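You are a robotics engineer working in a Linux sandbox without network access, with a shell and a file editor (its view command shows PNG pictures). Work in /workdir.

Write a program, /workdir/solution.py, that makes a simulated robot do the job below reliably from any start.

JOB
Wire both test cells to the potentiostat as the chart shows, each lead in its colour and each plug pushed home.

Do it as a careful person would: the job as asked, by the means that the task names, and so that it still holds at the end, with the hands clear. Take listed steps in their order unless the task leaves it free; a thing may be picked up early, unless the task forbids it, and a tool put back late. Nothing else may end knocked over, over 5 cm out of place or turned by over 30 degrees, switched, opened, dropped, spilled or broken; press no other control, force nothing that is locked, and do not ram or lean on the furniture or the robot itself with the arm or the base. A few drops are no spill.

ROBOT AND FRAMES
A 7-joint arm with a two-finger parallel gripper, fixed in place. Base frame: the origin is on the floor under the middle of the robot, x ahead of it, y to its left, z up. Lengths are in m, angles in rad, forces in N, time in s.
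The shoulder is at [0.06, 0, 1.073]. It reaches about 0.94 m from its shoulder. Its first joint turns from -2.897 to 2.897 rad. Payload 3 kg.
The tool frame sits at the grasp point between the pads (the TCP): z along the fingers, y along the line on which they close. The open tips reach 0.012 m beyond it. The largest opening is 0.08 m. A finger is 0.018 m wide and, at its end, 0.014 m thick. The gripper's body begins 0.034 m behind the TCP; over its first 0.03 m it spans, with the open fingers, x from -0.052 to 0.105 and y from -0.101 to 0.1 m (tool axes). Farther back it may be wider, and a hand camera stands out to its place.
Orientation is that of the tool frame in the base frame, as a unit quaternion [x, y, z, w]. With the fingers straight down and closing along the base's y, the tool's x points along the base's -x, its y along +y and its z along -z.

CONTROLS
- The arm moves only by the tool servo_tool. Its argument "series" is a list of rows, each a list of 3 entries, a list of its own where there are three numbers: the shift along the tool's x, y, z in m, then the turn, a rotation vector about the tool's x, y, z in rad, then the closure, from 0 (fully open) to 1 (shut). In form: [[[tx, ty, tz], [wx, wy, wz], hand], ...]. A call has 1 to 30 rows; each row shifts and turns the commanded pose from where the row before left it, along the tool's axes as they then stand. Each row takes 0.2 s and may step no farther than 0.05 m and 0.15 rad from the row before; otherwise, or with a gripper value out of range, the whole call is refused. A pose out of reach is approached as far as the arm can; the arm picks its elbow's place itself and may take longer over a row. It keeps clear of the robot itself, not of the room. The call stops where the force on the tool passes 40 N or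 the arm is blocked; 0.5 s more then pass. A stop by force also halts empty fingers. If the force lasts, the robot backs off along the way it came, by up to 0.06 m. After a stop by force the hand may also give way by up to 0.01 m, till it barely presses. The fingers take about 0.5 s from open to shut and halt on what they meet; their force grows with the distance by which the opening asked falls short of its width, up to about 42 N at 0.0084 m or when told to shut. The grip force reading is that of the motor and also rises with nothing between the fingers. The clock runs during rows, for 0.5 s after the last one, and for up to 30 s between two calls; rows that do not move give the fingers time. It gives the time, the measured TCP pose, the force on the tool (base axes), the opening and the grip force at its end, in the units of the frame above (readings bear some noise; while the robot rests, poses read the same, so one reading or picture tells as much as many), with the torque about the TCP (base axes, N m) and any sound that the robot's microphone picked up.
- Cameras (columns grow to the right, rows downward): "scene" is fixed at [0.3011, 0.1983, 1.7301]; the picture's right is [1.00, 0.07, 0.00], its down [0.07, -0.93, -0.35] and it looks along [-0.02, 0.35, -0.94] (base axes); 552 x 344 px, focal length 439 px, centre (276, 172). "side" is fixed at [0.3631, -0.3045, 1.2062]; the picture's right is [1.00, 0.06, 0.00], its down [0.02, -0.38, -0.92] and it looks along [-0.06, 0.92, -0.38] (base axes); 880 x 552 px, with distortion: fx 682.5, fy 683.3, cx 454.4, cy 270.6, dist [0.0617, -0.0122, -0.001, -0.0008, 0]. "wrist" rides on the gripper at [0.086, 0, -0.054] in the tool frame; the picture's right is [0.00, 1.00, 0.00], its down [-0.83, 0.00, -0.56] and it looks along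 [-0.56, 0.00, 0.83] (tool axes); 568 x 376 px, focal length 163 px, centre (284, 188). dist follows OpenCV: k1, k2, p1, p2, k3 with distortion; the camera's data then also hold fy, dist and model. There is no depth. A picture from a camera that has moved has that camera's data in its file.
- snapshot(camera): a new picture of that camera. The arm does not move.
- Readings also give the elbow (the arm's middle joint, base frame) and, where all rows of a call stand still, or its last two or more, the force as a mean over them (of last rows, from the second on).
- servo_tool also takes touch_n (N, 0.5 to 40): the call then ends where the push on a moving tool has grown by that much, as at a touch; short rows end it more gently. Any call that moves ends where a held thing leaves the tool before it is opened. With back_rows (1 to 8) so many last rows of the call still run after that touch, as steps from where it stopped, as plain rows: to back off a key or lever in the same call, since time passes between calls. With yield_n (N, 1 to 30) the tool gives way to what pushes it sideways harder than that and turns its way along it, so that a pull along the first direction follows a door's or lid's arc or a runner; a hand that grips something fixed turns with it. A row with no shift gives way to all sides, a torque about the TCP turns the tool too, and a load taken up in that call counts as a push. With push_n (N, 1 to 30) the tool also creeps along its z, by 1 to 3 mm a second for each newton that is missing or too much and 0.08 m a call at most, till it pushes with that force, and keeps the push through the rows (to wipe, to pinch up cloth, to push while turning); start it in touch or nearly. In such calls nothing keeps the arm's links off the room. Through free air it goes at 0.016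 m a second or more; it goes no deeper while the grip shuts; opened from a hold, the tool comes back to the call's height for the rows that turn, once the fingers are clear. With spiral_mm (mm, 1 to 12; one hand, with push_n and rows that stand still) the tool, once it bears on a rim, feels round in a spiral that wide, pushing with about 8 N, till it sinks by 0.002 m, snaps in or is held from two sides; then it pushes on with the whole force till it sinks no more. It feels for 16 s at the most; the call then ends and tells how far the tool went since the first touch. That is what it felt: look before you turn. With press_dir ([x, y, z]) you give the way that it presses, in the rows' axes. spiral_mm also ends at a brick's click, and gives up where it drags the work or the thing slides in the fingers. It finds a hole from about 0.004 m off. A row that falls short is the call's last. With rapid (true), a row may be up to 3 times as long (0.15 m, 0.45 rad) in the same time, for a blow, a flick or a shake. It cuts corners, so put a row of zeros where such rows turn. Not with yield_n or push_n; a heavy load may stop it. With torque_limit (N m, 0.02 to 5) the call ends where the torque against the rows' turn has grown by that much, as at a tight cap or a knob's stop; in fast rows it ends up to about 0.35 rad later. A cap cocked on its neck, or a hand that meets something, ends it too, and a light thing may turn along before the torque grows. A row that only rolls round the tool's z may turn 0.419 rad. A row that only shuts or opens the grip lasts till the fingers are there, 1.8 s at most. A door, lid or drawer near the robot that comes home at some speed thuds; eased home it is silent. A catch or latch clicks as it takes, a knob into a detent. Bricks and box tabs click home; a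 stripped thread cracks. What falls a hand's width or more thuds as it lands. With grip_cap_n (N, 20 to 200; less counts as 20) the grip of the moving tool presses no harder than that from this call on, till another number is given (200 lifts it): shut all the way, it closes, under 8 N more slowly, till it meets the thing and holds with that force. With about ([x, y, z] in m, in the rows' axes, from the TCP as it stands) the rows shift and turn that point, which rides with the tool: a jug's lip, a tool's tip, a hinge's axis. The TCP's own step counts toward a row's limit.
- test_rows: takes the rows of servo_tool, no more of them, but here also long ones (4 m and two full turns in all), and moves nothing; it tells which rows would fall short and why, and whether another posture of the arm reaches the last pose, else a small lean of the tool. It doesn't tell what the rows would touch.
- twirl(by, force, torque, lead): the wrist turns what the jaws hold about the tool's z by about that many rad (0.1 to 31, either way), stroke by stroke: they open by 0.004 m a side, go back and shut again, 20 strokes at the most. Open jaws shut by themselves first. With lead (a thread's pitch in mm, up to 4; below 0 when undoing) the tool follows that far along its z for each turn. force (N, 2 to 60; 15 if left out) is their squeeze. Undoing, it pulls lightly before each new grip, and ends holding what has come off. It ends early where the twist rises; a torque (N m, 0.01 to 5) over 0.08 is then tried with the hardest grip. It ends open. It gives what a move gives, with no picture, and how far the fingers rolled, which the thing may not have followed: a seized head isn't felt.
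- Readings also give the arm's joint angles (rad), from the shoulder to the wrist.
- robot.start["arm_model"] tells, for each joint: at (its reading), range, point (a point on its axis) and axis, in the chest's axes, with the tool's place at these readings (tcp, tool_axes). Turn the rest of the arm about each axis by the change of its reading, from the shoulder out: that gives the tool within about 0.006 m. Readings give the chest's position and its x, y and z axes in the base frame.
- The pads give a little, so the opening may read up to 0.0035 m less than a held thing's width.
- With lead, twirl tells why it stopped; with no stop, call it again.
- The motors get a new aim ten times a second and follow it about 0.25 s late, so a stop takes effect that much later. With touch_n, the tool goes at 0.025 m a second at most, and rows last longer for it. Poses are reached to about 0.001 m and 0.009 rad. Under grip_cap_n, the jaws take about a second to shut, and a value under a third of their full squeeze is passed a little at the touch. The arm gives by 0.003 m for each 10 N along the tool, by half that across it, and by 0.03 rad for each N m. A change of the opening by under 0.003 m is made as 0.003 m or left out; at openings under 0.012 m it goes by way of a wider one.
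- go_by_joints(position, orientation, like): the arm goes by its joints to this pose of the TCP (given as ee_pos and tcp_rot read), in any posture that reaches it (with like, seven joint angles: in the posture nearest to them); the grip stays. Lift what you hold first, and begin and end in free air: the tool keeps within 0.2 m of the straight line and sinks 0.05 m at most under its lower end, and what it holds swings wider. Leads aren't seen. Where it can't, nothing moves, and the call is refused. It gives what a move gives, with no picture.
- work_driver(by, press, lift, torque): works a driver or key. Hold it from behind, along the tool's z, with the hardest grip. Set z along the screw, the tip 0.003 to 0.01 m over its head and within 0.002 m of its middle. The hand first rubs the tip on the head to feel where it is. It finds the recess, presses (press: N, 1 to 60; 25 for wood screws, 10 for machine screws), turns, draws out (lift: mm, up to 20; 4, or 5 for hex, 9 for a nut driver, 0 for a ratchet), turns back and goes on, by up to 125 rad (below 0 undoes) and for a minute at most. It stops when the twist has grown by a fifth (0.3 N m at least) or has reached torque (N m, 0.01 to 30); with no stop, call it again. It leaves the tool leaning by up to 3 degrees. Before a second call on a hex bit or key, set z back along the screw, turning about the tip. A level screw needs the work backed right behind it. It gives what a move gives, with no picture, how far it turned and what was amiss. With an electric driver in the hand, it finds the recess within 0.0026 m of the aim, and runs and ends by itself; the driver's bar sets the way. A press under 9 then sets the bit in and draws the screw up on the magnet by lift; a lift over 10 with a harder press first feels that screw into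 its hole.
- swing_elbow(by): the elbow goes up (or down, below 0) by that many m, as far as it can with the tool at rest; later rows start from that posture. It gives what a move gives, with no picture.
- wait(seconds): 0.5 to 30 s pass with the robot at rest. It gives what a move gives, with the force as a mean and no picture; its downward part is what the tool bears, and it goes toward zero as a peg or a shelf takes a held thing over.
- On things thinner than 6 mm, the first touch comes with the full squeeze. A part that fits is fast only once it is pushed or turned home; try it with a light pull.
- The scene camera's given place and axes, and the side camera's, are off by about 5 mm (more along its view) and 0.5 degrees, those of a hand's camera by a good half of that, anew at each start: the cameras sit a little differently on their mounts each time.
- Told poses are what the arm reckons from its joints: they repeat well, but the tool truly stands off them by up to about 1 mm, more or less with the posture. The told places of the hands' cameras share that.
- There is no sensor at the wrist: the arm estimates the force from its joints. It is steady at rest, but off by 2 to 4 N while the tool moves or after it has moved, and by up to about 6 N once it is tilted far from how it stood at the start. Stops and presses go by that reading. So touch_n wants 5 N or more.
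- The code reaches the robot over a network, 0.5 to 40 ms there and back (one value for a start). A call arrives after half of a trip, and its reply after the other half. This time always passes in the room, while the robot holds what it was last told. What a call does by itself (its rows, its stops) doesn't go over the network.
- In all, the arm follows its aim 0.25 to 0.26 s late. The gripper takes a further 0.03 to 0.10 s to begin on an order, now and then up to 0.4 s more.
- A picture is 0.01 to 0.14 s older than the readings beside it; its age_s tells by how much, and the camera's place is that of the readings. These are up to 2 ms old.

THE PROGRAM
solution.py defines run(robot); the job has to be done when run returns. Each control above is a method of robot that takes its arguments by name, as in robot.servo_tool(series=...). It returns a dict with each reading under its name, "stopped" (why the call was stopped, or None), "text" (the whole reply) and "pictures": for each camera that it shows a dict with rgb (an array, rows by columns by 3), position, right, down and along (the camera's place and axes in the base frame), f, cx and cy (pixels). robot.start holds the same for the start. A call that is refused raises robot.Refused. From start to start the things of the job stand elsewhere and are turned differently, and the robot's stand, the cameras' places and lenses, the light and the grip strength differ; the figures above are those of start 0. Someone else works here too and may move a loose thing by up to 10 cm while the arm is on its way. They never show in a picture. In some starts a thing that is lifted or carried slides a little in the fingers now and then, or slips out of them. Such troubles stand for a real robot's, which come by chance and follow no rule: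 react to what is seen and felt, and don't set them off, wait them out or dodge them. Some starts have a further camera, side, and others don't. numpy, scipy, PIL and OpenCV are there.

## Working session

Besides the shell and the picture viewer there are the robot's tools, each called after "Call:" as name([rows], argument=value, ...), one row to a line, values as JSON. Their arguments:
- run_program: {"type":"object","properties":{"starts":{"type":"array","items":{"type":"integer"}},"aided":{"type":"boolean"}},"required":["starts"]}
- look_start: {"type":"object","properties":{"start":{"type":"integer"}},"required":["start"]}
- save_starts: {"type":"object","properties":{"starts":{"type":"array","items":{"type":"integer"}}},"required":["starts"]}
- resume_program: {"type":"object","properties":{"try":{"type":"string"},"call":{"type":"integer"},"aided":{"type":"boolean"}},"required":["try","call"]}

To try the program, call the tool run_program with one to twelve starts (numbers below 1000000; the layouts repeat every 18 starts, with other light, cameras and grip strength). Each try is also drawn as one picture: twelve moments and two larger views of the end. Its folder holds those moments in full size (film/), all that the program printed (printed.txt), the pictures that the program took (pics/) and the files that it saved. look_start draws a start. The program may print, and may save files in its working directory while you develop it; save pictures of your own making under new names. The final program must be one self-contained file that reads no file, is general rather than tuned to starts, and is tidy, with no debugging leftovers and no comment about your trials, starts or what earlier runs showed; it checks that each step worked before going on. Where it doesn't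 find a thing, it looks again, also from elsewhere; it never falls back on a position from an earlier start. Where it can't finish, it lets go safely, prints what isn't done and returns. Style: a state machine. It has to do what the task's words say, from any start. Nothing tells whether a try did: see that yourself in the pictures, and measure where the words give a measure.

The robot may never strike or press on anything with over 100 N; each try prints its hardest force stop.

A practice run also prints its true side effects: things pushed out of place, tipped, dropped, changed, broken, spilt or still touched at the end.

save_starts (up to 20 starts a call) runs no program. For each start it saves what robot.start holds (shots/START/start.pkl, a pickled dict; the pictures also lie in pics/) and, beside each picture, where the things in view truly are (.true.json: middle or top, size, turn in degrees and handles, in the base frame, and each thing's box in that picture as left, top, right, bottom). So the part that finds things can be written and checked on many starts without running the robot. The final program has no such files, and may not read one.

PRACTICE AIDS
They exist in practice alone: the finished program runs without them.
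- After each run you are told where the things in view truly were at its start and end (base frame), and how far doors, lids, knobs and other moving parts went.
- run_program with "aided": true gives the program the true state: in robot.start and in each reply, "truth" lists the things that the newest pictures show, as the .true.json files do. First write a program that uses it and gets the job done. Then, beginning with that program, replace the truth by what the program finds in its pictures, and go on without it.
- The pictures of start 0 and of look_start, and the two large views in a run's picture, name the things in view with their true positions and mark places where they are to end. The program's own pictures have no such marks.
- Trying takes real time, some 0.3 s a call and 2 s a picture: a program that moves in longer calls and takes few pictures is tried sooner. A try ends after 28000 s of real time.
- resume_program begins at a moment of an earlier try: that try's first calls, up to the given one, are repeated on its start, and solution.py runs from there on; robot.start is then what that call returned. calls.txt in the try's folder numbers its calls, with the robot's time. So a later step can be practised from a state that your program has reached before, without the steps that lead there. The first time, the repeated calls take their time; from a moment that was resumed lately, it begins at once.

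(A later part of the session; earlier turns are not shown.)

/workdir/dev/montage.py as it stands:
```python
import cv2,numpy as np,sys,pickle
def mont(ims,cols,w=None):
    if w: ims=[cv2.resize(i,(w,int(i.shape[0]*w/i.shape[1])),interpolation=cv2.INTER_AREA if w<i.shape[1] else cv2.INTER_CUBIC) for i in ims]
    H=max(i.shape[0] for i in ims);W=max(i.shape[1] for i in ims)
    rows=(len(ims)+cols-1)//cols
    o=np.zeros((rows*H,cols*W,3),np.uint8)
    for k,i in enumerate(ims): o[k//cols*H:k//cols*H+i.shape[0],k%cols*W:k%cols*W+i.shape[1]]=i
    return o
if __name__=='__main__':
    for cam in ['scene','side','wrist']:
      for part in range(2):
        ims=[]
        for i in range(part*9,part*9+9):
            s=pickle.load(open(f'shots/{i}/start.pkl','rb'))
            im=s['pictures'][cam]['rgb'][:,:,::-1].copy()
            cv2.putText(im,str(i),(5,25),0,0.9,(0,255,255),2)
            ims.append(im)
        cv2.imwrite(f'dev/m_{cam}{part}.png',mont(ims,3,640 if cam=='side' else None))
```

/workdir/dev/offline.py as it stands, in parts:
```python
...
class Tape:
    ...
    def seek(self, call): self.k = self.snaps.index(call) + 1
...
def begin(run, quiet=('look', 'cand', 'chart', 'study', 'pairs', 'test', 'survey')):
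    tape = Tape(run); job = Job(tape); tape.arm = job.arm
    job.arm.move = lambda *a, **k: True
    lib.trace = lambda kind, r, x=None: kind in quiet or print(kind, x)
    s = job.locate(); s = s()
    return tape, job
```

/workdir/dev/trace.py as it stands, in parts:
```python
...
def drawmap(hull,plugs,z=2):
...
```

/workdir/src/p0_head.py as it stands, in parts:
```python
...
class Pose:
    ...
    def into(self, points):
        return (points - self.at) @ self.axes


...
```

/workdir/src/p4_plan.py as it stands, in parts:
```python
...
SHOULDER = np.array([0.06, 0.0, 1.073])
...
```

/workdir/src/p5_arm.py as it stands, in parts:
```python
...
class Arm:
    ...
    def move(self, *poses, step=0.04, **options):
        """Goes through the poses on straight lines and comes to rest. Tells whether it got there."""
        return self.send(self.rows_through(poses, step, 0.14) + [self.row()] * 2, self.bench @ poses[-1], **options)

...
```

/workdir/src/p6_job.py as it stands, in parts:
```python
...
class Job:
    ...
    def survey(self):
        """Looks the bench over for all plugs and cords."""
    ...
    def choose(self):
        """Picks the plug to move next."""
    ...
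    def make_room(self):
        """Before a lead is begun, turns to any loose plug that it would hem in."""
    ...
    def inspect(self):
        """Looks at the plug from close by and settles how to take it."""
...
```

```bash
cd /workdir; cat src/p0_head.py src/p5_arm.py; cat dev/resume.py dev/mkresume.py dev/mk.sh dev/final.sh
```

```text
"""Wire both test cells to the potentiostat as the chart shows.

The program is a state machine (see Job). It works in the bench frame: the origin is on
the bench under the middle of the potentiostat's front, x runs along the fronts to the
right, y into them and z up.
"""
import contextlib
import functools
import itertools
from dataclasses import dataclass, replace

import cv2
import numpy as np
from scipy import ndimage
from scipy.optimize import least_squares
from scipy.spatial import cKDTree
from scipy.spatial.transform import Rotation

UP = np.array([0.0, 0.0, 1.0])
RED, GREEN, BLUE, WHITE = range(4)
COLOUR_NAMES = ("red", "green", "blue")

# The instruments (m).
SOCKET_PITCH = 0.04
SOCKET_RADIUS = 0.012
SOCKET_HEIGHT = 0.045
CHANNEL_X = SOCKET_PITCH * np.array([-3, -2, -1, 1, 2, 3])
CELL_X = SOCKET_PITCH * np.array([-1, 0, 1])
CHART_Y = 0.17

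# The plugs (m).
PLUG_WIDTH = 0.016
BODY_LENGTH = 0.03
PIN_LENGTH = 0.016
SLEEVE_LENGTH = 0.01
CORD_LENGTH = 0.33

# The hand (m): its parts as boxes in the tool frame, each as its lowest and highest corner.
MAX_OPENING = 0.08
FINGERTIP = np.array([[-0.009, 0.0, -0.01], [0.009, 0.0145, 0.012]])
FINGER_ROOT = np.array([[-0.011, 0.0, -0.036], [0.011, 0.028, -0.01]])
PALM = np.array([[-0.02, -0.102, -0.06], [0.02, 0.102, -0.034]])
WRIST = np.array([[-0.032, -0.102, -0.12], [0.032, 0.102, -0.06]])
CONNECTOR = np.array([[-0.052, -0.016, -0.085], [-0.02, 0.016, -0.043]])
CAMERA = np.array([[0.075, -0.014, -0.085], [0.112, 0.014, -0.046]])


def unit(v):
    return v / np.linalg.norm(v)


def turn(rotvec):
    return Rotation.from_rotvec(rotvec).as_matrix()


def heading(yaw, pitch=0.0):
    """The direction that is turned by yaw from +y to the left and raised by pitch."""
    return np.array([-np.sin(yaw) * np.cos(pitch), np.cos(yaw) * np.cos(pitch), np.sin(pitch)])


def yaw_of(v):
    return float(np.arctan2(-v[0], v[1]))


def wrap(angle):
    return (angle + np.pi) % (2 * np.pi) - np.pi


def tool_axes(yaw, tilt, roll=0.0):
    """Fingers down and tilted towards the heading, the camera behind them."""
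    ahead = heading(yaw)
    z = ahead * np.sin(tilt) - UP * np.cos(tilt)
    x = -ahead * np.cos(tilt) - UP * np.sin(tilt)
    return turn(roll * ahead) @ np.array([x, np.cross(z, x), z]).T


@dataclass
class Pose:
    """A place and three axes (the columns of a matrix)."""
    at: np.ndarray
    axes: np.ndarray

    def __matmul__(self, other):
        return Pose(self.out(other.at), self.axes @ other.axes)

    def inverse(self):
        return Pose(-self.at @ self.axes, self.axes.T)

    def rotvec_to(self, other):
        return Rotation.from_matrix(self.axes.T @ other.axes).as_rotvec()

    def towards(self, other, share):
        return Pose(self.at + share * (other.at - self.at), self.axes @ turn(share * self.rotvec_to(other)))

    def out(self, points):
        return points @ self.axes.T + self.at

    def into(self, points):
        return (points - self.at) @ self.axes


NO_SHIFT = Pose(np.zeros(3), np.eye(3))


def tool_pose(x, y, z, yaw=0.0, tilt=0.0, roll=0.0):
    return Pose(np.array([x, y, z], float), tool_axes(yaw, tilt, roll))


def shifted(pose, x=0.0, y=0.0, z=0.0):
    return Pose(pose.at + [x, y, z], pose.axes)


def both_fingers(part, opening):
    return [(part + [0, opening / 2, 0]) * [1, side, 1] for side in (-1, 1)]


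# ------------------------------------------------------------------------------ pictures

class View:
    """A picture, free of lens distortion and colour cast, and its camera's pose."""

    def __init__(self, picture):
        self.focal = np.array([picture["f"], picture.get("fy", picture["f"])], float)
        self.centre = np.array([picture["cx"], picture["cy"]], float) - 0.5
        rgb = np.ascontiguousarray(picture["rgb"])
        if picture.get("dist") is not None:
            lens = np.array([[self.focal[0], 0, self.centre[0]], [0, self.focal[1], self.centre[1]], [0, 0, 1]])
            rgb = cv2.undistort(rgb, lens, np.asarray(picture["dist"], float))
        rgb = rgb.astype(np.float32)
        top = rgb.max(2)
        grey = (rgb.min(2) > 0.7 * top) & (top > 50) & (top < 245)
        white = np.median(rgb[grey], axis=0) if grey.any() else np.ones(3)
        self.rgb = rgb * (white.mean() / white).astype(np.float32)
        axes = np.array([picture["right"], picture["down"], picture["along"]], float).T
        self.told = Pose(np.array(picture["position"], float), Rotation.from_matrix(axes).as_matrix())
        self.pose = self.told
        others = np.maximum(np.roll(self.rgb, 1, 2), np.roll(self.rgb, 2, 2))
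        self.chroma = self.rgb - others
        self.tint = self.chroma / (self.rgb + 20)
        self.free = np.ones(rgb.shape[:2], np.float32)

    def hide(self, tool, opening):
        """Marks the part of the picture that the hand covers."""
        for box in [PALM, *both_fingers(FINGERTIP, opening), *both_fingers(FINGER_ROOT, opening)]:
            corners = self.project(tool.out(np.array(list(itertools.product(*box.T)))))
            cv2.fillConvexPoly(self.free, cv2.convexHull(corners.astype(np.int32)), 0)
        self.free = cv2.erode(self.free, np.ones((13, 13)))

    def project(self, points):
        local = self.pose.into(points)
        return local[..., :2] / np.maximum(local[..., 2:], 1e-4) * self.focal + self.centre

    def shows(self, points):
        """Whether all points appear in the part of the picture that the hand leaves free."""
        return self.sample(self.free, points[None]).min() > 0.99

    def rays(self, pixels):
        flat = (np.asarray(pixels, float) - self.centre) / self.focal
        return np.concatenate([flat, np.ones_like(flat[..., :1])], -1) @ self.pose.axes.T

    def on_level(self, pixels, z):
        rays = self.rays(pixels)
        return self.pose.at + rays * (z - self.pose.at[2]) / rays[..., 2:]

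    def sample(self, image, points, border=0.0):
        """The image's values where a two-dimensional array of points appears."""
        return sample(image, self.project(points), border)


def sample(image, pixels, border=0.0):
    return cv2.remap(image, pixels.astype(np.float32), None, cv2.INTER_LINEAR,
                     borderMode=cv2.BORDER_CONSTANT, borderValue=(border,) * 4)


def plane_grid(origin, across, down, xs, ys):
    return origin + xs[None, :, None] * across + ys[:, None, None] * down


# ----------------------------------------------------------------------------------- arm

class Arm:
    """Moves the tool to poses that are given in the bench frame."""

    def __init__(self, robot):
        self.robot = robot
        self.reply = robot.start
        self.bench = NO_SHIFT
        self.mount = NO_SHIFT
        self.opening = MAX_OPENING
        self.aim = self.measured()
        self.camera_axes = self.aim.axes.T @ View(robot.start["pictures"]["wrist"]).told.axes
        self.sounds = set()

    def measured(self):
        return Pose(np.array(self.reply["ee_pos"]), Rotation.from_quat(self.reply["tcp_rot"]).as_matrix())

    @property
    def pose(self):
        return self.bench.inverse() @ self.measured()

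    @property
    def gap(self):
        return self.reply["finger_gap"]

    def raise_bench(self, by):
        """Corrects the bench's level. The camera that measured it sits higher on the hand by as much."""
        self.bench = shifted(self.bench, z=by)
        self.mount = shifted(self.mount, *by * UP @ self.pose.axes @ self.camera_axes)

    def listen(self, reply):
        self.sounds |= {sound for sound in ("snap", "pop") if sound in str(reply.get("heard", ""))}
        return reply

    def row(self, shift=(0, 0, 0), rotvec=(0, 0, 0)):
        return [list(map(float, shift)), list(map(float, rotvec)), float(1 - self.opening / MAX_OPENING)]

    def send(self, rows, aim, **options):
        """Runs the rows, which lead to aim. Tells whether the tool got there."""
        for first in range(0, len(rows), 30):
            self.reply = self.listen(self.robot.servo_tool(series=rows[first:first + 30], **options))
            trace("servo", self.reply, options)
            if self.reply["stopped"]:
                break
        # Rows count from the commanded pose. The robot does not tell it, so it is tracked by the readings.
        measured = self.measured()
        off = np.linalg.norm(measured.at - aim.at)
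        self.aim = aim.towards(measured, 1.0 if self.reply["stopped"] or off > 0.002 else 0.3)
        return not self.reply["stopped"] and off < 0.012

    def rows_through(self, poses, step, swing):
        rows, here = [], self.aim
        for pose in poses:
            there = self.bench @ pose
            rotvec = here.rotvec_to(there)
            count = int(np.ceil(max(np.linalg.norm(there.at - here.at) / step, np.linalg.norm(rotvec) / swing, 1e-3)))
            for k in range(count):
                axes = here.axes @ turn(rotvec * k / count)
                rows.append(self.row((there.at - here.at) @ axes / count, rotvec / count))
            here = there
        return rows

    def move(self, *poses, step=0.04, **options):
        """Goes through the poses on straight lines and comes to rest. Tells whether it got there."""
        return self.send(self.rows_through(poses, step, 0.14) + [self.row()] * 2, self.bench @ poses[-1], **options)

    def feel_along(self, way):
        """Goes slowly through the poses, and back again if it touches something. Tells whether it got through."""
        passed = [self.pose]
        for pose in way:
            if not self.move(pose, touch_n=12):
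                self.move(*passed[::-1])
                return False
            passed.append(pose)
        return True

    def unwind(self):
        """Brings the elbow, which drifts aside over many moves, back upright, high over the bench."""
        if abs(self.reply["joint angles"][2]) < 0.4:
            return
        place = tool_pose(-0.1, -0.17, 0.2)
        self.move(place)
        target = self.bench @ place
        x, y, _ = target.at - SHOULDER
        upright = [float(np.arctan2(y, x)), 0.3, 0.0, 2.1, 0.0, 0.8, self.reply["joint angles"][6]]
        orientation = Rotation.from_matrix(target.axes).as_quat().tolist()
        with contextlib.suppress(self.robot.Refused):
            self.reply = self.listen(
                self.robot.go_by_joints(position=target.at.tolist(), orientation=orientation, like=upright))
            trace("servo", self.reply, {"joints": self.reply["joint angles"]})
            self.aim = self.measured()

    def reaches(self, *poses):
        """Whether the arm could go through the poses from where it stands."""
        try:
            answer = self.robot.test_rows(series=self.rows_through(poses, 1.0, 2.0))
        except self.robot.Refused:
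            return False
        trace("test", None, answer["text"][:150])
        return "would fall short" not in answer

    def grip(self, opening):
        self.opening = opening
        self.send([self.row()], self.aim)

    def push(self, force, rock=0.0, **options):
        """Pushes towards the fronts, while the tool may be rocked up or down."""
        across, ahead, _ = self.pose.axes
        rows = [self.row(rotvec=across * rock / 4)] * 4 + [self.row()] * 2
        self.send(rows, self.aim, push_n=force, press_dir=ahead.tolist(), **options)
        self.aim = self.measured()

    def look(self):
        """A new picture from the hand, with the camera's pose in the bench frame."""
        picture = self.listen(self.robot.snapshot(camera="wrist"))
        view = View(picture["pictures"]["wrist"])
        view.pose = self.bench.inverse() @ view.told @ self.mount
        view.hide(self.pose, self.gap)
        trace("look", picture, self)
        return view



_check=Job.check
def _check0(self):
    if not hasattr(self,'_r'):
        self._r=1
        for p in self.plugs:
            if p.socket: p.socket.clicked=True
    return _check(self)
_check0.__name__='check';Job.check=_check0
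def _locate(self):
    self.arm.bench=Pose(*map(np.array,[[0.6243476230380155, 0.3148188711915084, 0.7349062866273022], [[0.0007515077058963808, 0.9999997176180442, 0.0], [-0.9999997176180441, 0.0007515077058963812, 0.0], [0.0, 0.0, 0.9999999999999999]]]));self.arm.mount=Pose(*map(np.array,[[-0.0018445297070853336, 0.0024913883406476878, 0.0030703892842459768], [[0.9999994512460668, -0.0005161999538861693, 0.0009116167906520419], [0.0005136537607910967, 0.9999959730054494, 0.0027910809193992443], [-0.00091305387541808, -0.0027906111323896927, 0.9999956894017736]]]))
    m=np.array([[-0.2646, -0.0151, 0.045], [-0.04, -0.015, 0.0449], [0.2644, -0.0151, 0.0451]]);COL=[2,1,0,1,2,0,1,2,0,1,0,2]
    P=[m[0]+[x,0,0] for x in CELL_X]+[m[1]+[x+.04,0,0] for x in CHANNEL_X]+[m[2]+[x,0,0] for x in CELL_X]
    S=self.sockets=[Socket(f'{COLOUR_NAMES[c]} socket {k+1}',c,np.r_[p,0,0,0]) for k,(c,p) in enumerate(zip(COL,P))]
    for a,b in [(2,5),(8,10),(1,3),(6,9),(0,4),(7,11)]: S[a].partner=S[b];S[b].partner=S[a]
    self.furniture=furniture_map([Pose(p+[0,.015,0],np.eye(3)) for p in m[::2]])
    trace("sockets",None,m)
    return self.survey
Job.locate=_locate
# usage: mkresume.py run  -> writes dev/resume.py with that run's calibration
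import sys,glob,pickle,re,numpy as np
run=sys.argv[1]
d=pickle.load(open(sorted(glob.glob(f'/workdir/runs/{run}/looks/*.pkl'))[-1],'rb'))
T=open(f'/workdir/runs/{run}/trace.txt').read()
m=np.array([float(x) for x in re.findall(r'-?\d+\.\d*',re.search(r'sockets (\[\[.*?\]\])',T,re.S)[1])]).reshape(3,3)
open('/workdir/dev/resume.py','w').write(f'''

_check=Job.check
def _check0(self):
    if not hasattr(self,'_r'):
        self._r=1
        for p in self.plugs:
            if p.socket: p.socket.clicked=True
    return _check(self)
_check0.__name__='check';Job.check=_check0
def _locate(self):
    self.arm.bench=Pose(*map(np.array,{[x.tolist() for x in d['bench']]}));self.arm.mount=Pose(*map(np.array,{[x.tolist() for x in d['mount']]}))
    m=np.array({m.tolist()});COL=[2,1,0,1,2,0,1,2,0,1,0,2]
    P=[m[0]+[x,0,0] for x in CELL_X]+[m[1]+[x+.04,0,0] for x in CHANNEL_X]+[m[2]+[x,0,0] for x in CELL_X]
    S=self.sockets=[Socket(f'{{COLOUR_NAMES[c]}} socket {{k+1}}',c,np.r_[p,0,0,0]) for k,(c,p) in enumerate(zip(COL,P))]
    for a,b in [(2,5),(8,10),(1,3),(6,9),(0,4),(7,11)]: S[a].partner=S[b];S[b].partner=S[a]
    self.furniture=furniture_map([Pose(p+[0,.015,0],np.eye(3)) for p in m[::2]])
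    trace("sockets",None,m)
    return self.survey
Job.locate=_locate
''')
#!/bin/bash
cd /workdir; cat src/p*.py dev/trace.py "$@" > solution.py; python -m pyflakes solution.py 2>/dev/null; python -c "import ast;ast.parse(open('solution.py').read())"
#!/bin/bash
cd /workdir; cat src/p*.py | grep -vE '^\s*trace\(' > solution.py
python - <<'PY'
import ast, builtins, collections
src = open('solution.py').read(); tree = ast.parse(src)
assert 'trace' not in src
print(len(src.splitlines()), 'lines; longest', max(map(len, src.splitlines())))
loads = collections.Counter(n.id for n in ast.walk(tree) if isinstance(n, ast.Name) and isinstance(n.ctx, ast.Load))
attrs = collections.Counter(n.attr for n in ast.walk(tree) if isinstance(n, ast.Attribute) and isinstance(n.ctx, ast.Load))
defined = set(dir(builtins))
for n in ast.walk(tree):
    if isinstance(n, (ast.FunctionDef, ast.ClassDef)):
        defined.add(n.name)
        if not loads[n.name] and not attrs[n.name] and not n.name.startswith('__') and n.name != 'run': print('unused def', n.name)
    if isinstance(n, ast.Name) and isinstance(n.ctx, ast.Store):
        defined.add(n.id)
        if not loads[n.id] and not attrs[n.id] and n.id != '_': print('unused name', n.id, n.lineno)
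    if isinstance(n, ast.arg): defined.add(n.arg)
    if isinstance(n, ast.ExceptHandler) and n.name: defined.add(n.name)
    if isinstance(n, ast.alias):
        defined.add(n.asname or n.name)
        if not loads[n.asname or n.name]: print('unused import', n.name)
    if isinstance(n, ast.Attribute) and isinstance(n.ctx, ast.Store) and not attrs[n.attr]: print('unused attr', n.attr)
    if isinstance(n, ast.FunctionDef):
        st = {m.id for m in ast.walk(n) if isinstance(m, ast.Name) and isinstance(m.ctx, ast.Store)} | {a.arg for a in n.args.args}
        ld = {m.id for m in ast.walk(n) if isinstance(m, ast.Name) and isinstance(m.ctx, ast.Load)}
        for v in st - ld - {'_', 'self'}: print('unused local', n.name, v)
print('undefined', set(loads) - defined)
PY
```

```bash
cd /workdir; sed -n 560,680p runs/052_start54071/calls.txt | cut -c1-200; ls runs/052_start54071/pics | wc -l; ls runs/052_start54071/pics | tail -150 | tr '\n' ' '; cat dev/offline.py dev/t25.py dev/trace.py
```

```text
560 996.2 s servo_tool
561 996.2 s snapshot
562 997.2 s servo_tool
563 997.3 s snapshot
564 998.1 s servo_tool
565 998.1 s snapshot
566 999.0 s servo_tool
567 999.0 s snapshot
568 999.8 s servo_tool
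569 999.9 s snapshot
570 1000.7 s servo_tool
571 1000.7 s snapshot
572 1001.7 s servo_tool
573 1001.7 s snapshot
574 1002.5 s servo_tool
575 1002.6 s snapshot
576 1003.4 s servo_tool
577 1003.4 s snapshot
578 1004.3 s servo_tool
579 1004.3 s snapshot
580 1005.1 s servo_tool
581 1005.2 s snapshot
582 1012.1 s servo_tool
583 1012.1 s snapshot
584 1013.4 s servo_tool
585 1013.4 s snapshot
586 1013.7 s test_rows
587 1013.7 s test_rows
588 1013.7 s test_rows
589 1016.4 s servo_tool
590 1016.5 s snapshot
591 1017.6 s servo_tool
592 1021.8 s servo_tool
593 1022.7 s servo_tool
594 1039.9 s servo_tool
595 1039.9 s snapshot
596 1044.2 s servo_tool
597 1047.0 s servo_tool
598 1047.7 s servo_tool
599 1049.4 s servo_tool
600 1050.3 s servo_tool
601 1051.7 s servo_tool
602 1053.7 s servo_tool
603 1055.2 s servo_tool
604 1057.0 s servo_tool
605 1057.1 s snapshot
606 1058.7 s servo_tool
607 1058.7 s snapshot
608 1060.3 s servo_tool
609 1060.3 s snapshot
610 1061.2 s servo_tool
611 1061.2 s snapshot
612 1062.0 s servo_tool
613 1062.1 s snapshot
614 1062.9 s servo_tool
615 1062.9 s snapshot
616 1064.0 s servo_tool
617 1064.0 s snapshot
618 1065.0 s servo_tool
619 1065.0 s snapshot
620 1065.8 s servo_tool
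621 1065.9 s snapshot
622 1066.7 s servo_tool
623 1066.7 s snapshot
624 1067.7 s servo_tool
625 1067.7 s snapshot
626 1079.7 s servo_tool
627 1079.7 s snapshot
628 1080.5 s servo_tool
629 1080.5 s snapshot
630 1083.8 s test_rows
631 1083.8 s test_rows
632 1083.8 s test_rows
633 1083.8 s test_rows
634 1084.7 s servo_tool
635 1084.7 s snapshot
636 1086.0 s servo_tool
637 1086.0 s snapshot
638 1086.8 s servo_tool
639 1086.9 s snapshot
640 1087.7 s servo_tool
641 1087.7 s snapshot
642 1088.6 s servo_tool
643 1088.6 s snapshot
644 1089.5 s servo_tool
645 1089.5 s snapshot
646 1090.3 s servo_tool
647 1090.3 s snapshot
648 1091.2 s servo_tool
649 1091.2 s snapshot
650 1092.1 s servo_tool
651 1092.1 s snapshot
652 1092.9 s servo_tool
653 1093.0 s snapshot
654 1093.8 s servo_tool
655 1093.8 s snapshot
656 1099.9 s servo_tool
657 1099.9 s snapshot
658 1100.7 s servo_tool
659 1100.8 s snapshot
660 1101.1 s test_rows
661 1101.1 s test_rows
662 1101.1 s test_rows
663 1101.1 s test_rows
664 1101.1 s test_rows
665 1101.2 s test_rows
666 1101.2 s test_rows
667 1101.2 s test_rows
668 1101.2 s test_rows
669 1101.2 s test_rows
670 1101.2 s test_rows
671 1101.3 s test_rows
672 1102.9 s servo_tool
673 1102.9 s snapshot
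674 1104.2 s servo_tool
675 1104.2 s snapshot
676 1105.0 s servo_tool
677 1105.1 s snapshot
678 1105.9 s servo_tool
679 1105.9 s snapshot
680 1107.5 s servo_tool
708
781_wrist.json 781_wrist.png 783_wrist.json 783_wrist.png 785_wrist.json 785_wrist.png 787_wrist.json 787_wrist.png 789_wrist.json 789_wrist.png 791_wrist.json 791_wrist.png 805_wrist.json 805_wrist.png 807_wrist.json 807_wrist.png 809_wrist.json 809_wrist.png 811_wrist.json 811_wrist.png 813_wrist.json 813_wrist.png 815_wrist.json 815_wrist.png 817_wrist.json 817_wrist.png 819_wrist.json 819_wrist.png 821_wrist.json 821_wrist.png 823_wrist.json 823_wrist.png 825_wrist.json 825_wrist.png 827_wrist.json 827_wrist.png 829_wrist.json 829_wrist.png 832_wrist.json 832_wrist.png 840_wrist.json 840_wrist.png 848_wrist.json 848_wrist.png 850_wrist.json 850_wrist.png 852_wrist.json 852_wrist.png 854_wrist.json 854_wrist.png 856_wrist.json 856_wrist.png 858_wrist.json 858_wrist.png 860_wrist.json 860_wrist.png 862_wrist.json 862_wrist.png 864_wrist.json 864_wrist.png 866_wrist.json 866_wrist.png 868_wrist.json 868_wrist.png 870_wrist.json 870_wrist.png 872_wrist.json 872_wrist.png 886_wrist.json 886_wrist.png 888_wrist.json 888_wrist.png 890_wrist.json 890_wrist.png 892_wrist.json 892_wrist.png 894_wrist.json 894_wrist.png 896_wrist.json 896_wrist.png 898_wrist.json 898_wrist.png 900_wrist.json 900_wrist.png 902_wrist.json 902_wrist.png 904_wrist.json 904_wrist.png 906_wrist.json 906_wrist.png 908_wrist.json 908_wrist.png 910_wrist.json 910_wrist.png 924_wrist.json 924_wrist.png 927_wrist.json 927_wrist.png 929_wrist.json 929_wrist.png 931_wrist.json 931_wrist.png 933_wrist.json 933_wrist.png 935_wrist.json 935_wrist.png 937_wrist.json 937_wrist.png 939_wrist.json 939_wrist.png 941_wrist.json 941_wrist.png 943_wrist.json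 943_wrist.png 945_wrist.json 945_wrist.png 947_wrist.json 947_wrist.png 949_wrist.json 949_wrist.png 963_wrist.json 963_wrist.png 965_wrist.json 965_wrist.png 967_wrist.json 967_wrist.png 969_wrist.json 969_wrist.png 971_wrist.json 971_wrist.png 973_wrist.json 973_wrist.png 975_wrist.json 975_wrist.png 977_wrist.json 977_wrist.png 979_wrist.json 979_wrist.png 981_wrist.json 981_wrist.png 983_wrist.json 983_wrist.png 985_wrist.json 985_wrist.png 987_wrist.json 987_wrist.png 997_wrist.json 997_wrist.png 999_wrist.json 999_wrist.png """Replays the perception of a final-build run from its saved pictures."""
from lib import *
import json, lib
class Tape:
    class Refused(Exception): pass
    def __init__(self, run):
        d = f'/workdir/runs/{run}'
        self.calls = [l.split() for l in open(d + '/calls.txt')]
        self.snaps = [int(c[0]) for c in self.calls if c[3] == 'snapshot']
        self.files = sorted(glob.glob(d + '/pics/*_wrist.png'), key=lambda p: int(p.split('/')[-1].split('_')[0]))
        self.start = dict(pictures={n: self.pic(f'{d}/pics/000_{n}.png') for n in ('wrist', 'scene', 'side') if os.path.exists(f'{d}/pics/000_{n}.png')})
        self.start.update(self.reading(self.start['pictures']['wrist']))
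        self.k = 1
    def pic(self, f):
        p = json.load(open(f[:-3] + 'json')); p['rgb'] = cv2.imread(f)[..., ::-1].copy(); return p
    def reading(self, p):
        cam = np.array([p['right'], p['down'], p['along']]).T
        s = 0.56 / np.hypot(.56, .83); c = np.sqrt(1 - s * s)
        R = Rotation.from_matrix(cam @ np.array([[0, 1, 0], [-c, 0, -s], [-s, 0, c]]))
        return {'ee_pos': np.array(p['position']) - R.apply([0.086, 0, -0.054]), 'tcp_rot': R.as_quat(), 'finger_gap': 0.08, 'stopped': None, 'joint angles': [0] * 7}
    def seek(self, call): self.k = self.snaps.index(call) + 1
    def snapshot(self, camera):
        p = self.pic(self.files[self.k]); self.k += 1
        self.arm.reply = dict(self.reading(p), finger_gap=self.arm.opening)
        return dict(pictures={'wrist': p})
    def test_rows(self, series): return {'text': 'ok'}
def begin(run, quiet=('look', 'cand', 'chart', 'study', 'pairs', 'test', 'survey')):
    tape = Tape(run); job = Job(tape); tape.arm = job.arm
    job.arm.move = lambda *a, **k: True
    lib.trace = lambda kind, r, x=None: kind in quiet or print(kind, x)
    s = job.locate(); s = s()
    return tape, job
from offline import *
tape, job = begin('030_start404')
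print(job.arm.bench.at, job.arm.mount.at)
for take in (326, 349, 372, 443):
    i = tape.snaps.index(take); tape.seek(tape.snaps[i - 8])
    job.survey()
    for s in job.sockets: s.clicked = any(p.socket is s for p in job.plugs)
    for p in job.plugs:
        if not p.socket: print('  plug', p.colour, p.params, round(p.share, 2))
    job.choose(); job.make_room(); job.inspect()
    plug, hold = job.move.plug, job.move.hold
    job.arm.opening = .05
    v = job.arm.look(); print('tool', job.arm.pose.at, 'planned', hold.tool(plug.params, hold.slide).at)
    job.refresh(plug, [v]); job.refresh(plug, [v, *job.hull.views[-2:]])
    print('final', plug.params, hold.tool(plug.params, hold.slide).at); job.note_mishap()
cv2.imwrite('/workdir/dev/a.png', np.hstack([overlay(w, plug.params) for w in (v, *job.hull.views[-2:])]))

import pickle as _pk, time as _tm, os as _os
np.set_printoptions(precision=4,suppress=True,linewidth=200)
_N=[0];_T0=_tm.time()
def log(*a):
    with open('trace.txt','a') as f: print(*a,file=f)
def drawmap(hull,plugs,z=2):
    S=np.array([hull.solid(c) for c in range(3)])
    im=np.full(S.shape[2:]+(3,),200,np.uint8);im[hull.seen[1]<2]=170
    top=np.where(S.any(1),(S*GRID_Z[None,:,None,None].astype(np.float32)).max(1),-1)
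    for c in range(3):
        m=(top[c]>0)&(top[c]>=top.max(0));col=np.zeros(3);col[2-c]=1
        im[m]=np.clip((110+top[c][m][:,None]*4800)*col+np.maximum(top[c][m][:,None]-.02,0)*3000*(1-col),0,255)
    im=cv2.resize(im,None,fx=z,fy=z,interpolation=cv2.INTER_NEAREST)
    f=lambda p:(((np.asarray(p)[...,:2]-GRID_CORNER)/CELL+.5)*z).astype(np.int32)
    for p in plugs:
        cv2.arrowedLine(im,tuple(f(p.on_axis(-.015))),tuple(f(p.on_axis(.031))),(0,0,0),1,tipLength=.2)
        if p.cord is not None:
            for q in f(p.cord)[::2]: cv2.circle(im,tuple(q),0,(0,255,255),-1)
    return im[::-1].copy()
def trace(kind,reply,x=None):
    if kind=='servo':
        _N[0]+=1
        log(f"  [{_N[0]}] t{reply['time_s']} p{reply['ee_pos']} F{reply['ft_force']} {reply.get('mean force','')} gap{reply['finger_gap']} {reply.get('heard','')} {({k:v for k,v in x.items() if k!='press_dir'}) if x else ''} {(reply['stopped'] or '')[:90]}")
    elif kind=='look':
        _N[0]+=1
        _os.makedirs('looks',exist_ok=True)
        pic=dict(reply['pictures']['wrist']);pic['png']=cv2.imencode('.png',pic.pop('rgb'))[1]
        _pk.dump(dict(pic=pic,truth=reply.get('truth'),bench=(x.bench.at,x.bench.axes),mount=(x.mount.at,x.mount.axes),reply={k:v for k,v in x.reply.items() if k not in('pictures',)}),open(f'looks/{_N[0]:04d}.pkl','wb'))
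        log(f'  [{_N[0]}] look')
    elif kind=='survey':
        _os.makedirs('maps',exist_ok=True)
        cv2.imwrite(f'maps/{_N[0]:04d}.png',drawmap(x.hull,x.plugs))
        log(f'survey [{_N[0]}] real {_tm.time()-_T0:.0f}')
        for p in x.plugs: log('  plug',p.colour,np.r_[p.params[:3],p.yaw,p.params[4:]],round(p.share,2),p.socket and p.socket.name)
    else: log(kind,x)
```

```bash
cd /workdir/dev; cat lib.py | head -60; cat > t30.py <<'E'
from offline import *
tape, job = begin('052_start54071', quiet=('look','cand','chart','study','pairs','test','survey'))
print(job.arm.bench.at, job.arm.mount.at, job.arm.bench.into(SHOULDER))
import pickle
for first,further in ((561,True),(605,True),(635,True),(673,True)):
    print('=====',first)
    tape.seek(first); job.look_further=further
    job.survey()
    for s in job.sockets: s.clicked = any(p.socket is s for p in job.plugs)
    for p in job.plugs:
        print('  plug', p.colour, p.params, round(p.share, 2), p.socket and p.socket.name, p.mate is not None, p.cord is not None)
    job.choose(); job.make_room(); job.inspect()
    print(job.move.plug.params, job.move.hold, job.move.goal)
    cv2.imwrite(f'/workdir/dev/m{first}.png', drawmap(job.hull, job.plugs))
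ims=[cv2.imread(f'/workdir/dev/m{f}.png') for f in (561,605,635,673)]
cv2.imwrite('/workdir/dev/a.png', np.vstack([np.hstack(ims[:2]),np.hstack(ims[2:])]))
E
python t30.py
```

```text
import glob,pickle,sys,os
import numpy as np
np.set_printoptions(precision=4,suppress=True,linewidth=170)
sys.path.insert(0,'/workdir/dev')
from montage import mont
_src=''.join(open(f).read() for f in sorted(glob.glob('/workdir/src/p*.py')))
exec(compile(_src,'/workdir/dev/all.py','exec'),globals())
open('/workdir/dev/all.py','w').write(_src)
def start(i): return pickle.load(open(f'/workdir/shots/{i}/start.pkl','rb'))
exec(open('/workdir/dev/trace.py').read())
def trace(kind,reply,x=None): print(kind,x)
def load(f):
    d=pickle.load(open(f,'rb'))
    if 'png' in d['pic']: d['pic']['rgb']=cv2.imdecode(d['pic']['png'],1)
    v=View(d['pic']);v.bench=Pose(*d['bench']);v.mount=Pose(*d['mount']);v.pose=v.bench.inverse()@v.told@v.mount;v.d=d;v.tool=v.bench.inverse()@Pose(np.array(d['reply']['ee_pos']),Rotation.from_quat(d['reply']['tcp_rot']).as_matrix());v.hide(v.tool,d['reply']['finger_gap']);return v
def looks(run): return [load(f) for f in sorted(glob.glob(f'/workdir/runs/{run}/looks/*.pkl'))]
def bgr(v): return np.clip(v.rgb,0,255).astype(np.uint8)[...,::-1].copy()
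def caled(st):
    V=looks(f'004_start{st}');a,ax,f=pickle.load(open(f'/workdir/dev/cal{st}.pkl','rb'))
    B=V[0].bench@Pose(f[1,:3]-[0,0,.045],turn(np.arctan2(f[2,1]-f[0,1],f[2,0]-f[0,0])*UP))
    for v in V: v.bench=B;v.mount=Pose(a,ax);v.pose=B.inverse()@v.told@v.mount
    return V,B
def truths(v,t=None):
    B=v.bench
    return [(COLOUR_NAMES.index(x['name'].split()[0]),B.into(np.array(x['centre'])),wrap(np.radians(x['yaw'])-yaw_of(B.axes[:,1])),x['tilt']) for x in (t or v.d['truth']) if 'plug' in x['name']]
def overlay(v,params,z=8,r=25,extra=None):
    P=plug_pose(params);c=v.project(P.at).round().astype(int)
    im=cv2.copyMakeBorder(bgr(v),r,r,r,r,cv2.BORDER_CONSTANT)[max(c[1],0):max(c[1],0)+2*r,max(c[0],0):max(c[0],0)+2*r]
    im=cv2.resize(im,None,fx=z,fy=z,interpolation=cv2.INTER_CUBIC)
    f=lambda px:((px-c+r+.5)*z-.5)
    h=cv2.convexHull(f(v.project(P.out(plug_corners()))).astype(np.int32));cv2.polylines(im,[h],True,(0,255,255),1)
    for y in (extra or []): cv2.circle(im,tuple(f(v.project(P.out(np.array([0,y,0])))).astype(int)),2,(255,0,255),-1)
    return im
calib (74, np.float64(0.12607722196271026), array([-0.0002,  0.0009,  0.0044,  0.0023, -0.0016, -0.0011, -0.2644,  0.0029,  0.0407, -0.0005,  0.001 ,  0.0027,  0.041 ,  0.0006,  0.2662,  0.0028,  0.041 ,  0.0017]))
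sockets [[-0.2654 -0.0149  0.0448]
 [-0.04   -0.015   0.0451]
 [ 0.2652 -0.0149  0.0451]]
[0.2888 0.5934 0.7348] [-0.0002  0.0009  0.0044] [ 0.2577 -0.5814  0.3382]
===== 561
  plug 0 [ 0.2663 -0.014   0.0441 -0.0246 -0.0704 -0.0169] 0.88 red socket 11 True True
  plug 0 [ 0.1211 -0.0135  0.0465 -0.0753  0.2391 -0.0121] 0.63 red socket 9 True True
  plug 0 [ 0.1547 -0.1325  0.0169  0.5138  0.2826 -0.0007] 0.32 None True True
  plug 0 [ 0.2238 -0.1443  0.0109 -0.4172  0.3235  0.    ] 0.3 None True True
  plug 1 [ 0.2259 -0.0159  0.045  -0.041  -0.0562 -0.0453] 0.81 green socket 10 True True
  plug 1 [-0.1196 -0.0123  0.0454 -0.2032  0.0983 -0.0576] 0.64 green socket 4 False False
  plug 1 [ 0.3653 -0.1291  0.0082 -1.0213 -0.0411  0.    ] 0.79 None True True
  plug 2 [ 0.3062 -0.0142  0.0447 -0.0983 -0.0434  0.0883] 0.85 blue socket 12 True True
  plug 2 [ 0.0812 -0.0168  0.0486 -0.0813  0.2023 -0.0304] 0.69 blue socket 8 True True
  plug 2 [-0.0206 -0.0998  0.0071 -0.1247 -0.0592 -0.0006] 0.88 None True True
  plug 2 [-0.0783 -0.0845  0.0071 -0.0437 -0.0787  0.001 ] 0.86 None True True
harm (-10, 0)
task (array([ 0.3653, -0.1291,  0.0082, -1.0213, -0.0411,  0.    ]), 'green socket 7', (np.float64(5.03), Hold(lean=0.25, along=-0.003, raised=0.0015, opening=0.034, twist=0.2, slide=np.float64(0.01), roll=0.0, flipped=False), array([ 0.04  , -0.015 ,  0.0451,  0.    ,  0.    ,  0.    ]), False))
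refresh (array([-0.0008,  0.0002, -0.0005,  0.0356, -0.0155, -0.0001]), np.float64(0.81))
task (array([ 0.3645, -0.1289,  0.008 , -0.9856,  0.    , -0.    ]), 'green socket 7', (np.float64(3.01), Hold(lean=0.25, along=-0.003, raised=0.0015, opening=0.034, twist=0.2, slide=0.0, roll=0.0, flipped=False), array([ 0.04  , -0.015 ,  0.0451,  0.    ,  0.    ,  0.    ]), False))
move (array([ 0.3645, -0.1289,  0.008 , -0.9856,  0.    , -0.    ]), 'green socket 7', np.float64(3.0102100806158925), Hold(lean=0.25, along=-0.003, raised=0.0015, opening=0.034, twist=0.2, slide=0.0, roll=0.0, flipped=False), array([ 0.04  , -0.015 ,  0.0451,  0.    ,  0.    ,  0.    ]))
[ 0.3645 -0.1289  0.008  -0.9856  0.     -0.    ] Hold(lean=0.25, along=-0.003, raised=0.0015, opening=0.034, twist=0.2, slide=0.0, roll=0.0, flipped=False) [ 0.04   -0.015   0.0451  0.      0.      0.    ]
===== 605
  plug 0 [ 0.2658 -0.0147  0.0449 -0.0269 -0.0271  0.0307] 0.78 red socket 11 True True
  plug 0 [ 0.1202 -0.0187  0.0499 -0.0064  0.1564  0.064 ] 0.64 red socket 9 True True
  plug 0 [ 0.2229 -0.1467  0.0135 -0.423   0.2828 -0.    ] 0.31 None True True
  plug 0 [ 0.1372 -0.0936  0.0304  0.3097  0.1478 -0.0004] 0.29 None True True
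  plug 1 [ 0.2255 -0.0148  0.0447 -0.0241 -0.0489  0.1402] 0.8 green socket 10 True True
  plug 1 [-0.1158 -0.0157  0.0471 -0.1984  0.0965 -0.009 ] 0.69 green socket 4 True False
  plug 1 [ 0.0411 -0.014   0.0461 -0.1499  0.1718 -0.0198] 0.63 green socket 7 True True
  plug 1 [-0.1233 -0.0511  0.0366  3.2149 -0.0261 -0.0002] 0.31 None True False
  plug 2 [ 0.3061 -0.014   0.0451 -0.0699 -0.012  -0.0037] 0.74 blue socket 12 True True
  plug 2 [ 0.0813 -0.0156  0.0475 -0.1104  0.2301 -0.0223] 0.61 blue socket 8 True True
  plug 2 [-0.0791 -0.0833  0.0065 -0.0212 -0.103   0.0016] 0.89 None True True
  plug 2 [-0.0196 -0.1007  0.0084 -0.1059 -0.0655 -0.0002] 0.87 None True True
harm (-10, 0)
task (array([-0.1233, -0.0511,  0.0366,  3.2149, -0.0261, -0.0002]), 'green socket 2', (np.float64(40.5), Hold(lean=0.42, along=0.012, raised=0.0045, opening=0.03, twist=0, slide=np.float64(0.05), roll=0, flipped=True), array([-0.1833, -0.2   ,  0.008 ,  0.    ,  0.    ,  0.    ]), False))
refresh (array([-0.0001, -0.0012, -0.0003, -0.0119, -0.0162, -0.0001]), np.float64(0.31))
task (array([-0.1234, -0.0522,  0.0363,  3.203 , -0.0423, -0.    ]), 'green socket 2', (np.float64(35.2), Hold(lean=0.42, along=0.026, raised=0.0045, opening=0.03, twist=0, slide=np.float64(0.05), roll=0, flipped=True), array([-0.1834, -0.2   ,  0.008 ,  0.    ,  0.    ,  0.    ]), False))
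move (array([-0.1234, -0.0522,  0.0363,  3.203 , -0.0423, -0.    ]), False, np.float64(35.19700414102631), Hold(lean=0.42, along=0.026, raised=0.0045, opening=0.03, twist=0, slide=np.float64(0.05), roll=0, flipped=True), array([-0.1834, -0.2   ,  0.008 ,  0.    ,  0.    ,  0.    ]))
[-0.1234 -0.0522  0.0363  3.203  -0.0423 -0.    ] Hold(lean=0.42, along=0.026, raised=0.0045, opening=0.03, twist=0, slide=np.float64(0.05), roll=0, flipped=True) [-0.1834 -0.2     0.008   0.      0.      0.    ]
===== 635
  plug 0 [ 0.2658 -0.0157  0.0449 -0.0408 -0.0449  0.0556] 0.88 red socket 11 True True
  plug 0 [ 0.121  -0.0165  0.0484 -0.0475  0.1819  0.0114] 0.66 red socket 9 True True
  plug 0 [ 0.1364 -0.0949  0.033   0.3539  0.3308 -0.0004] 0.36 None True True
  plug 0 [ 0.2232 -0.146   0.0104 -0.4223 -0.0869 -0.0001] 0.32 None True True
  plug 1 [ 0.2255 -0.0161  0.0451 -0.0393 -0.0428  0.0554] 0.86 green socket 10 True True
  plug 1 [ 0.041  -0.0157  0.047  -0.0672  0.1986  0.0133] 0.74 green socket 7 True True
  plug 1 [-0.1172 -0.0146  0.0468 -0.1912  0.1152 -0.0045] 0.68 green socket 4 True False
  plug 1 [ 0.1437 -0.1302  0.0248 -0.6115 -0.0543 -0.    ] 0.34 None True False
  plug 2 [ 0.305  -0.0155  0.0452 -0.0836 -0.021   0.142 ] 0.85 blue socket 12 True True
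  plug 2 [ 0.0811 -0.0162  0.0479 -0.0589  0.2194 -0.1297] 0.71 blue socket 8 True True
  plug 2 [-0.02   -0.0999  0.0077 -0.0894 -0.1023 -0.0006] 0.89 None True True
  plug 2 [-0.0784 -0.084   0.007  -0.0415 -0.0933  0.0024] 0.88 None True True
harm (-10, 0)
task (array([ 0.1437, -0.1302,  0.0248, -0.6115, -0.0543, -0.    ]), 'green socket 2', (np.float64(9.18), Hold(lean=0.25, along=-0.011, raised=0.0015, opening=0.023, twist=0, slide=np.float64(-0.04), roll=0.0, flipped=False), array([-0.2654, -0.0149,  0.0448,  0.    ,  0.    ,  0.    ]), False))
refresh (array([ 0.0002, -0.0001,  0.0008, -0.1018,  0.2845,  0.0001]), np.float64(0.3))
task (array([ 0.1439, -0.1303,  0.0256, -0.7133,  0.2302,  0.    ]), 'green socket 2', (np.float64(9.87), Hold(lean=0.25, along=-0.011, raised=0.0045, opening=0.023, twist=0, slide=np.float64(-0.04), roll=0.0, flipped=False), array([-0.2654, -0.0149,  0.0448,  0.    ,  0.    ,  0.    ]), False))
move (array([ 0.1439, -0.1303,  0.0256, -0.7133,  0.2302,  0.    ]), 'green socket 2', np.float64(9.87348001578155), Hold(lean=0.25, along=-0.011, raised=0.0045, opening=0.023, twist=0, slide=np.float64(-0.04), roll=0.0, flipped=False), array([-0.2654, -0.0149,  0.0448,  0.    ,  0.    ,  0.    ]))
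[ 0.1439 -0.1303  0.0256 -0.7133  0.2302  0.    ] Hold(lean=0.25, along=-0.011, raised=0.0045, opening=0.023, twist=0, slide=np.float64(-0.04), roll=0.0, flipped=False) [-0.2654 -0.0149  0.0448  0.      0.      0.    ]
===== 673
  plug 0 [ 0.2658 -0.0156  0.045  -0.0508 -0.069   0.0488] 0.8 red socket 11 True True
  plug 0 [ 0.1205 -0.0196  0.0502 -0.0235  0.1419  0.1319] 0.68 red socket 9 True True
  plug 0 [ 0.1364 -0.0948  0.0326  3.5012 -0.3621  0.0005] 0.36 None True True
  plug 0 [ 0.2231 -0.1455  0.0091 -0.4434  0.1716 -0.0002] 0.31 None True True
  plug 1 [ 0.2256 -0.0152  0.0449 -0.0129 -0.0552  0.017 ] 0.77 green socket 10 True True
  plug 1 [ 0.0423 -0.0213  0.0502 -0.0313  0.1595 -0.005 ] 0.75 green socket 7 True False
  plug 1 [-0.1168 -0.0156  0.0474 -0.1283  0.1095 -0.0462] 0.69 green socket 4 True False
  plug 1 [ 0.1429 -0.1321  0.0262 -0.6765  0.043   0.0001] 0.34 None True True
  plug 2 [ 0.3054 -0.0151  0.0452 -0.0843 -0.025   0.0497] 0.92 blue socket 12 True True
  plug 2 [ 0.0812 -0.0165  0.0481 -0.0637  0.2235 -0.1172] 0.7 blue socket 8 True True
  plug 2 [-0.0788 -0.0838  0.0068 -0.0424 -0.0892  0.0033] 0.9 None True True
  plug 2 [-0.0199 -0.1001  0.0079 -0.0913 -0.0995 -0.001 ] 0.88 None True True
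harm (-10, 0)
task (array([ 0.0423, -0.0213,  0.0502, -0.0313,  0.1595, -0.005 ]), 'green socket 2', (np.float64(29.14), Hold(lean=0.25, along=-0.011, raised=0.0045, opening=0.023, twist=0, slide=np.float64(-0.05), roll=0.0, flipped=False), array([-0.2654, -0.0149,  0.0448,  0.    ,  0.    ,  0.    ]), False))
refresh (array([ 0.0008, -0.0001,  0.    , -0.0504, -0.0124, -0.0001]), np.float64(0.73))
task (array([ 0.0431, -0.0213,  0.0502, -0.0817,  0.1472, -0.    ]), 'green socket 2', (np.float64(19.37), Hold(lean=0.15, along=-0.011, raised=0.0045, opening=0.023, twist=0, slide=np.float64(-0.05), roll=0.0, flipped=False), array([-0.2654, -0.0149,  0.0448,  0.    ,  0.    ,  0.    ]), False))
move (array([ 0.0431, -0.0213,  0.0502, -0.0817,  0.1472, -0.    ]), 'green socket 2', np.float64(19.37374714251508), Hold(lean=0.15, along=-0.011, raised=0.0045, opening=0.023, twist=0, slide=np.float64(-0.05), roll=0.0, flipped=False), array([-0.2654, -0.0149,  0.0448,  0.    ,  0.    ,  0.    ]))
[ 0.0431 -0.0213  0.0502 -0.0817  0.1472 -0.    ] Hold(lean=0.15, along=-0.011, raised=0.0045, opening=0.023, twist=0, slide=np.float64(-0.05), roll=0.0, flipped=False) [-0.2654 -0.0149  0.0448  0.      0.      0.    ]
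```

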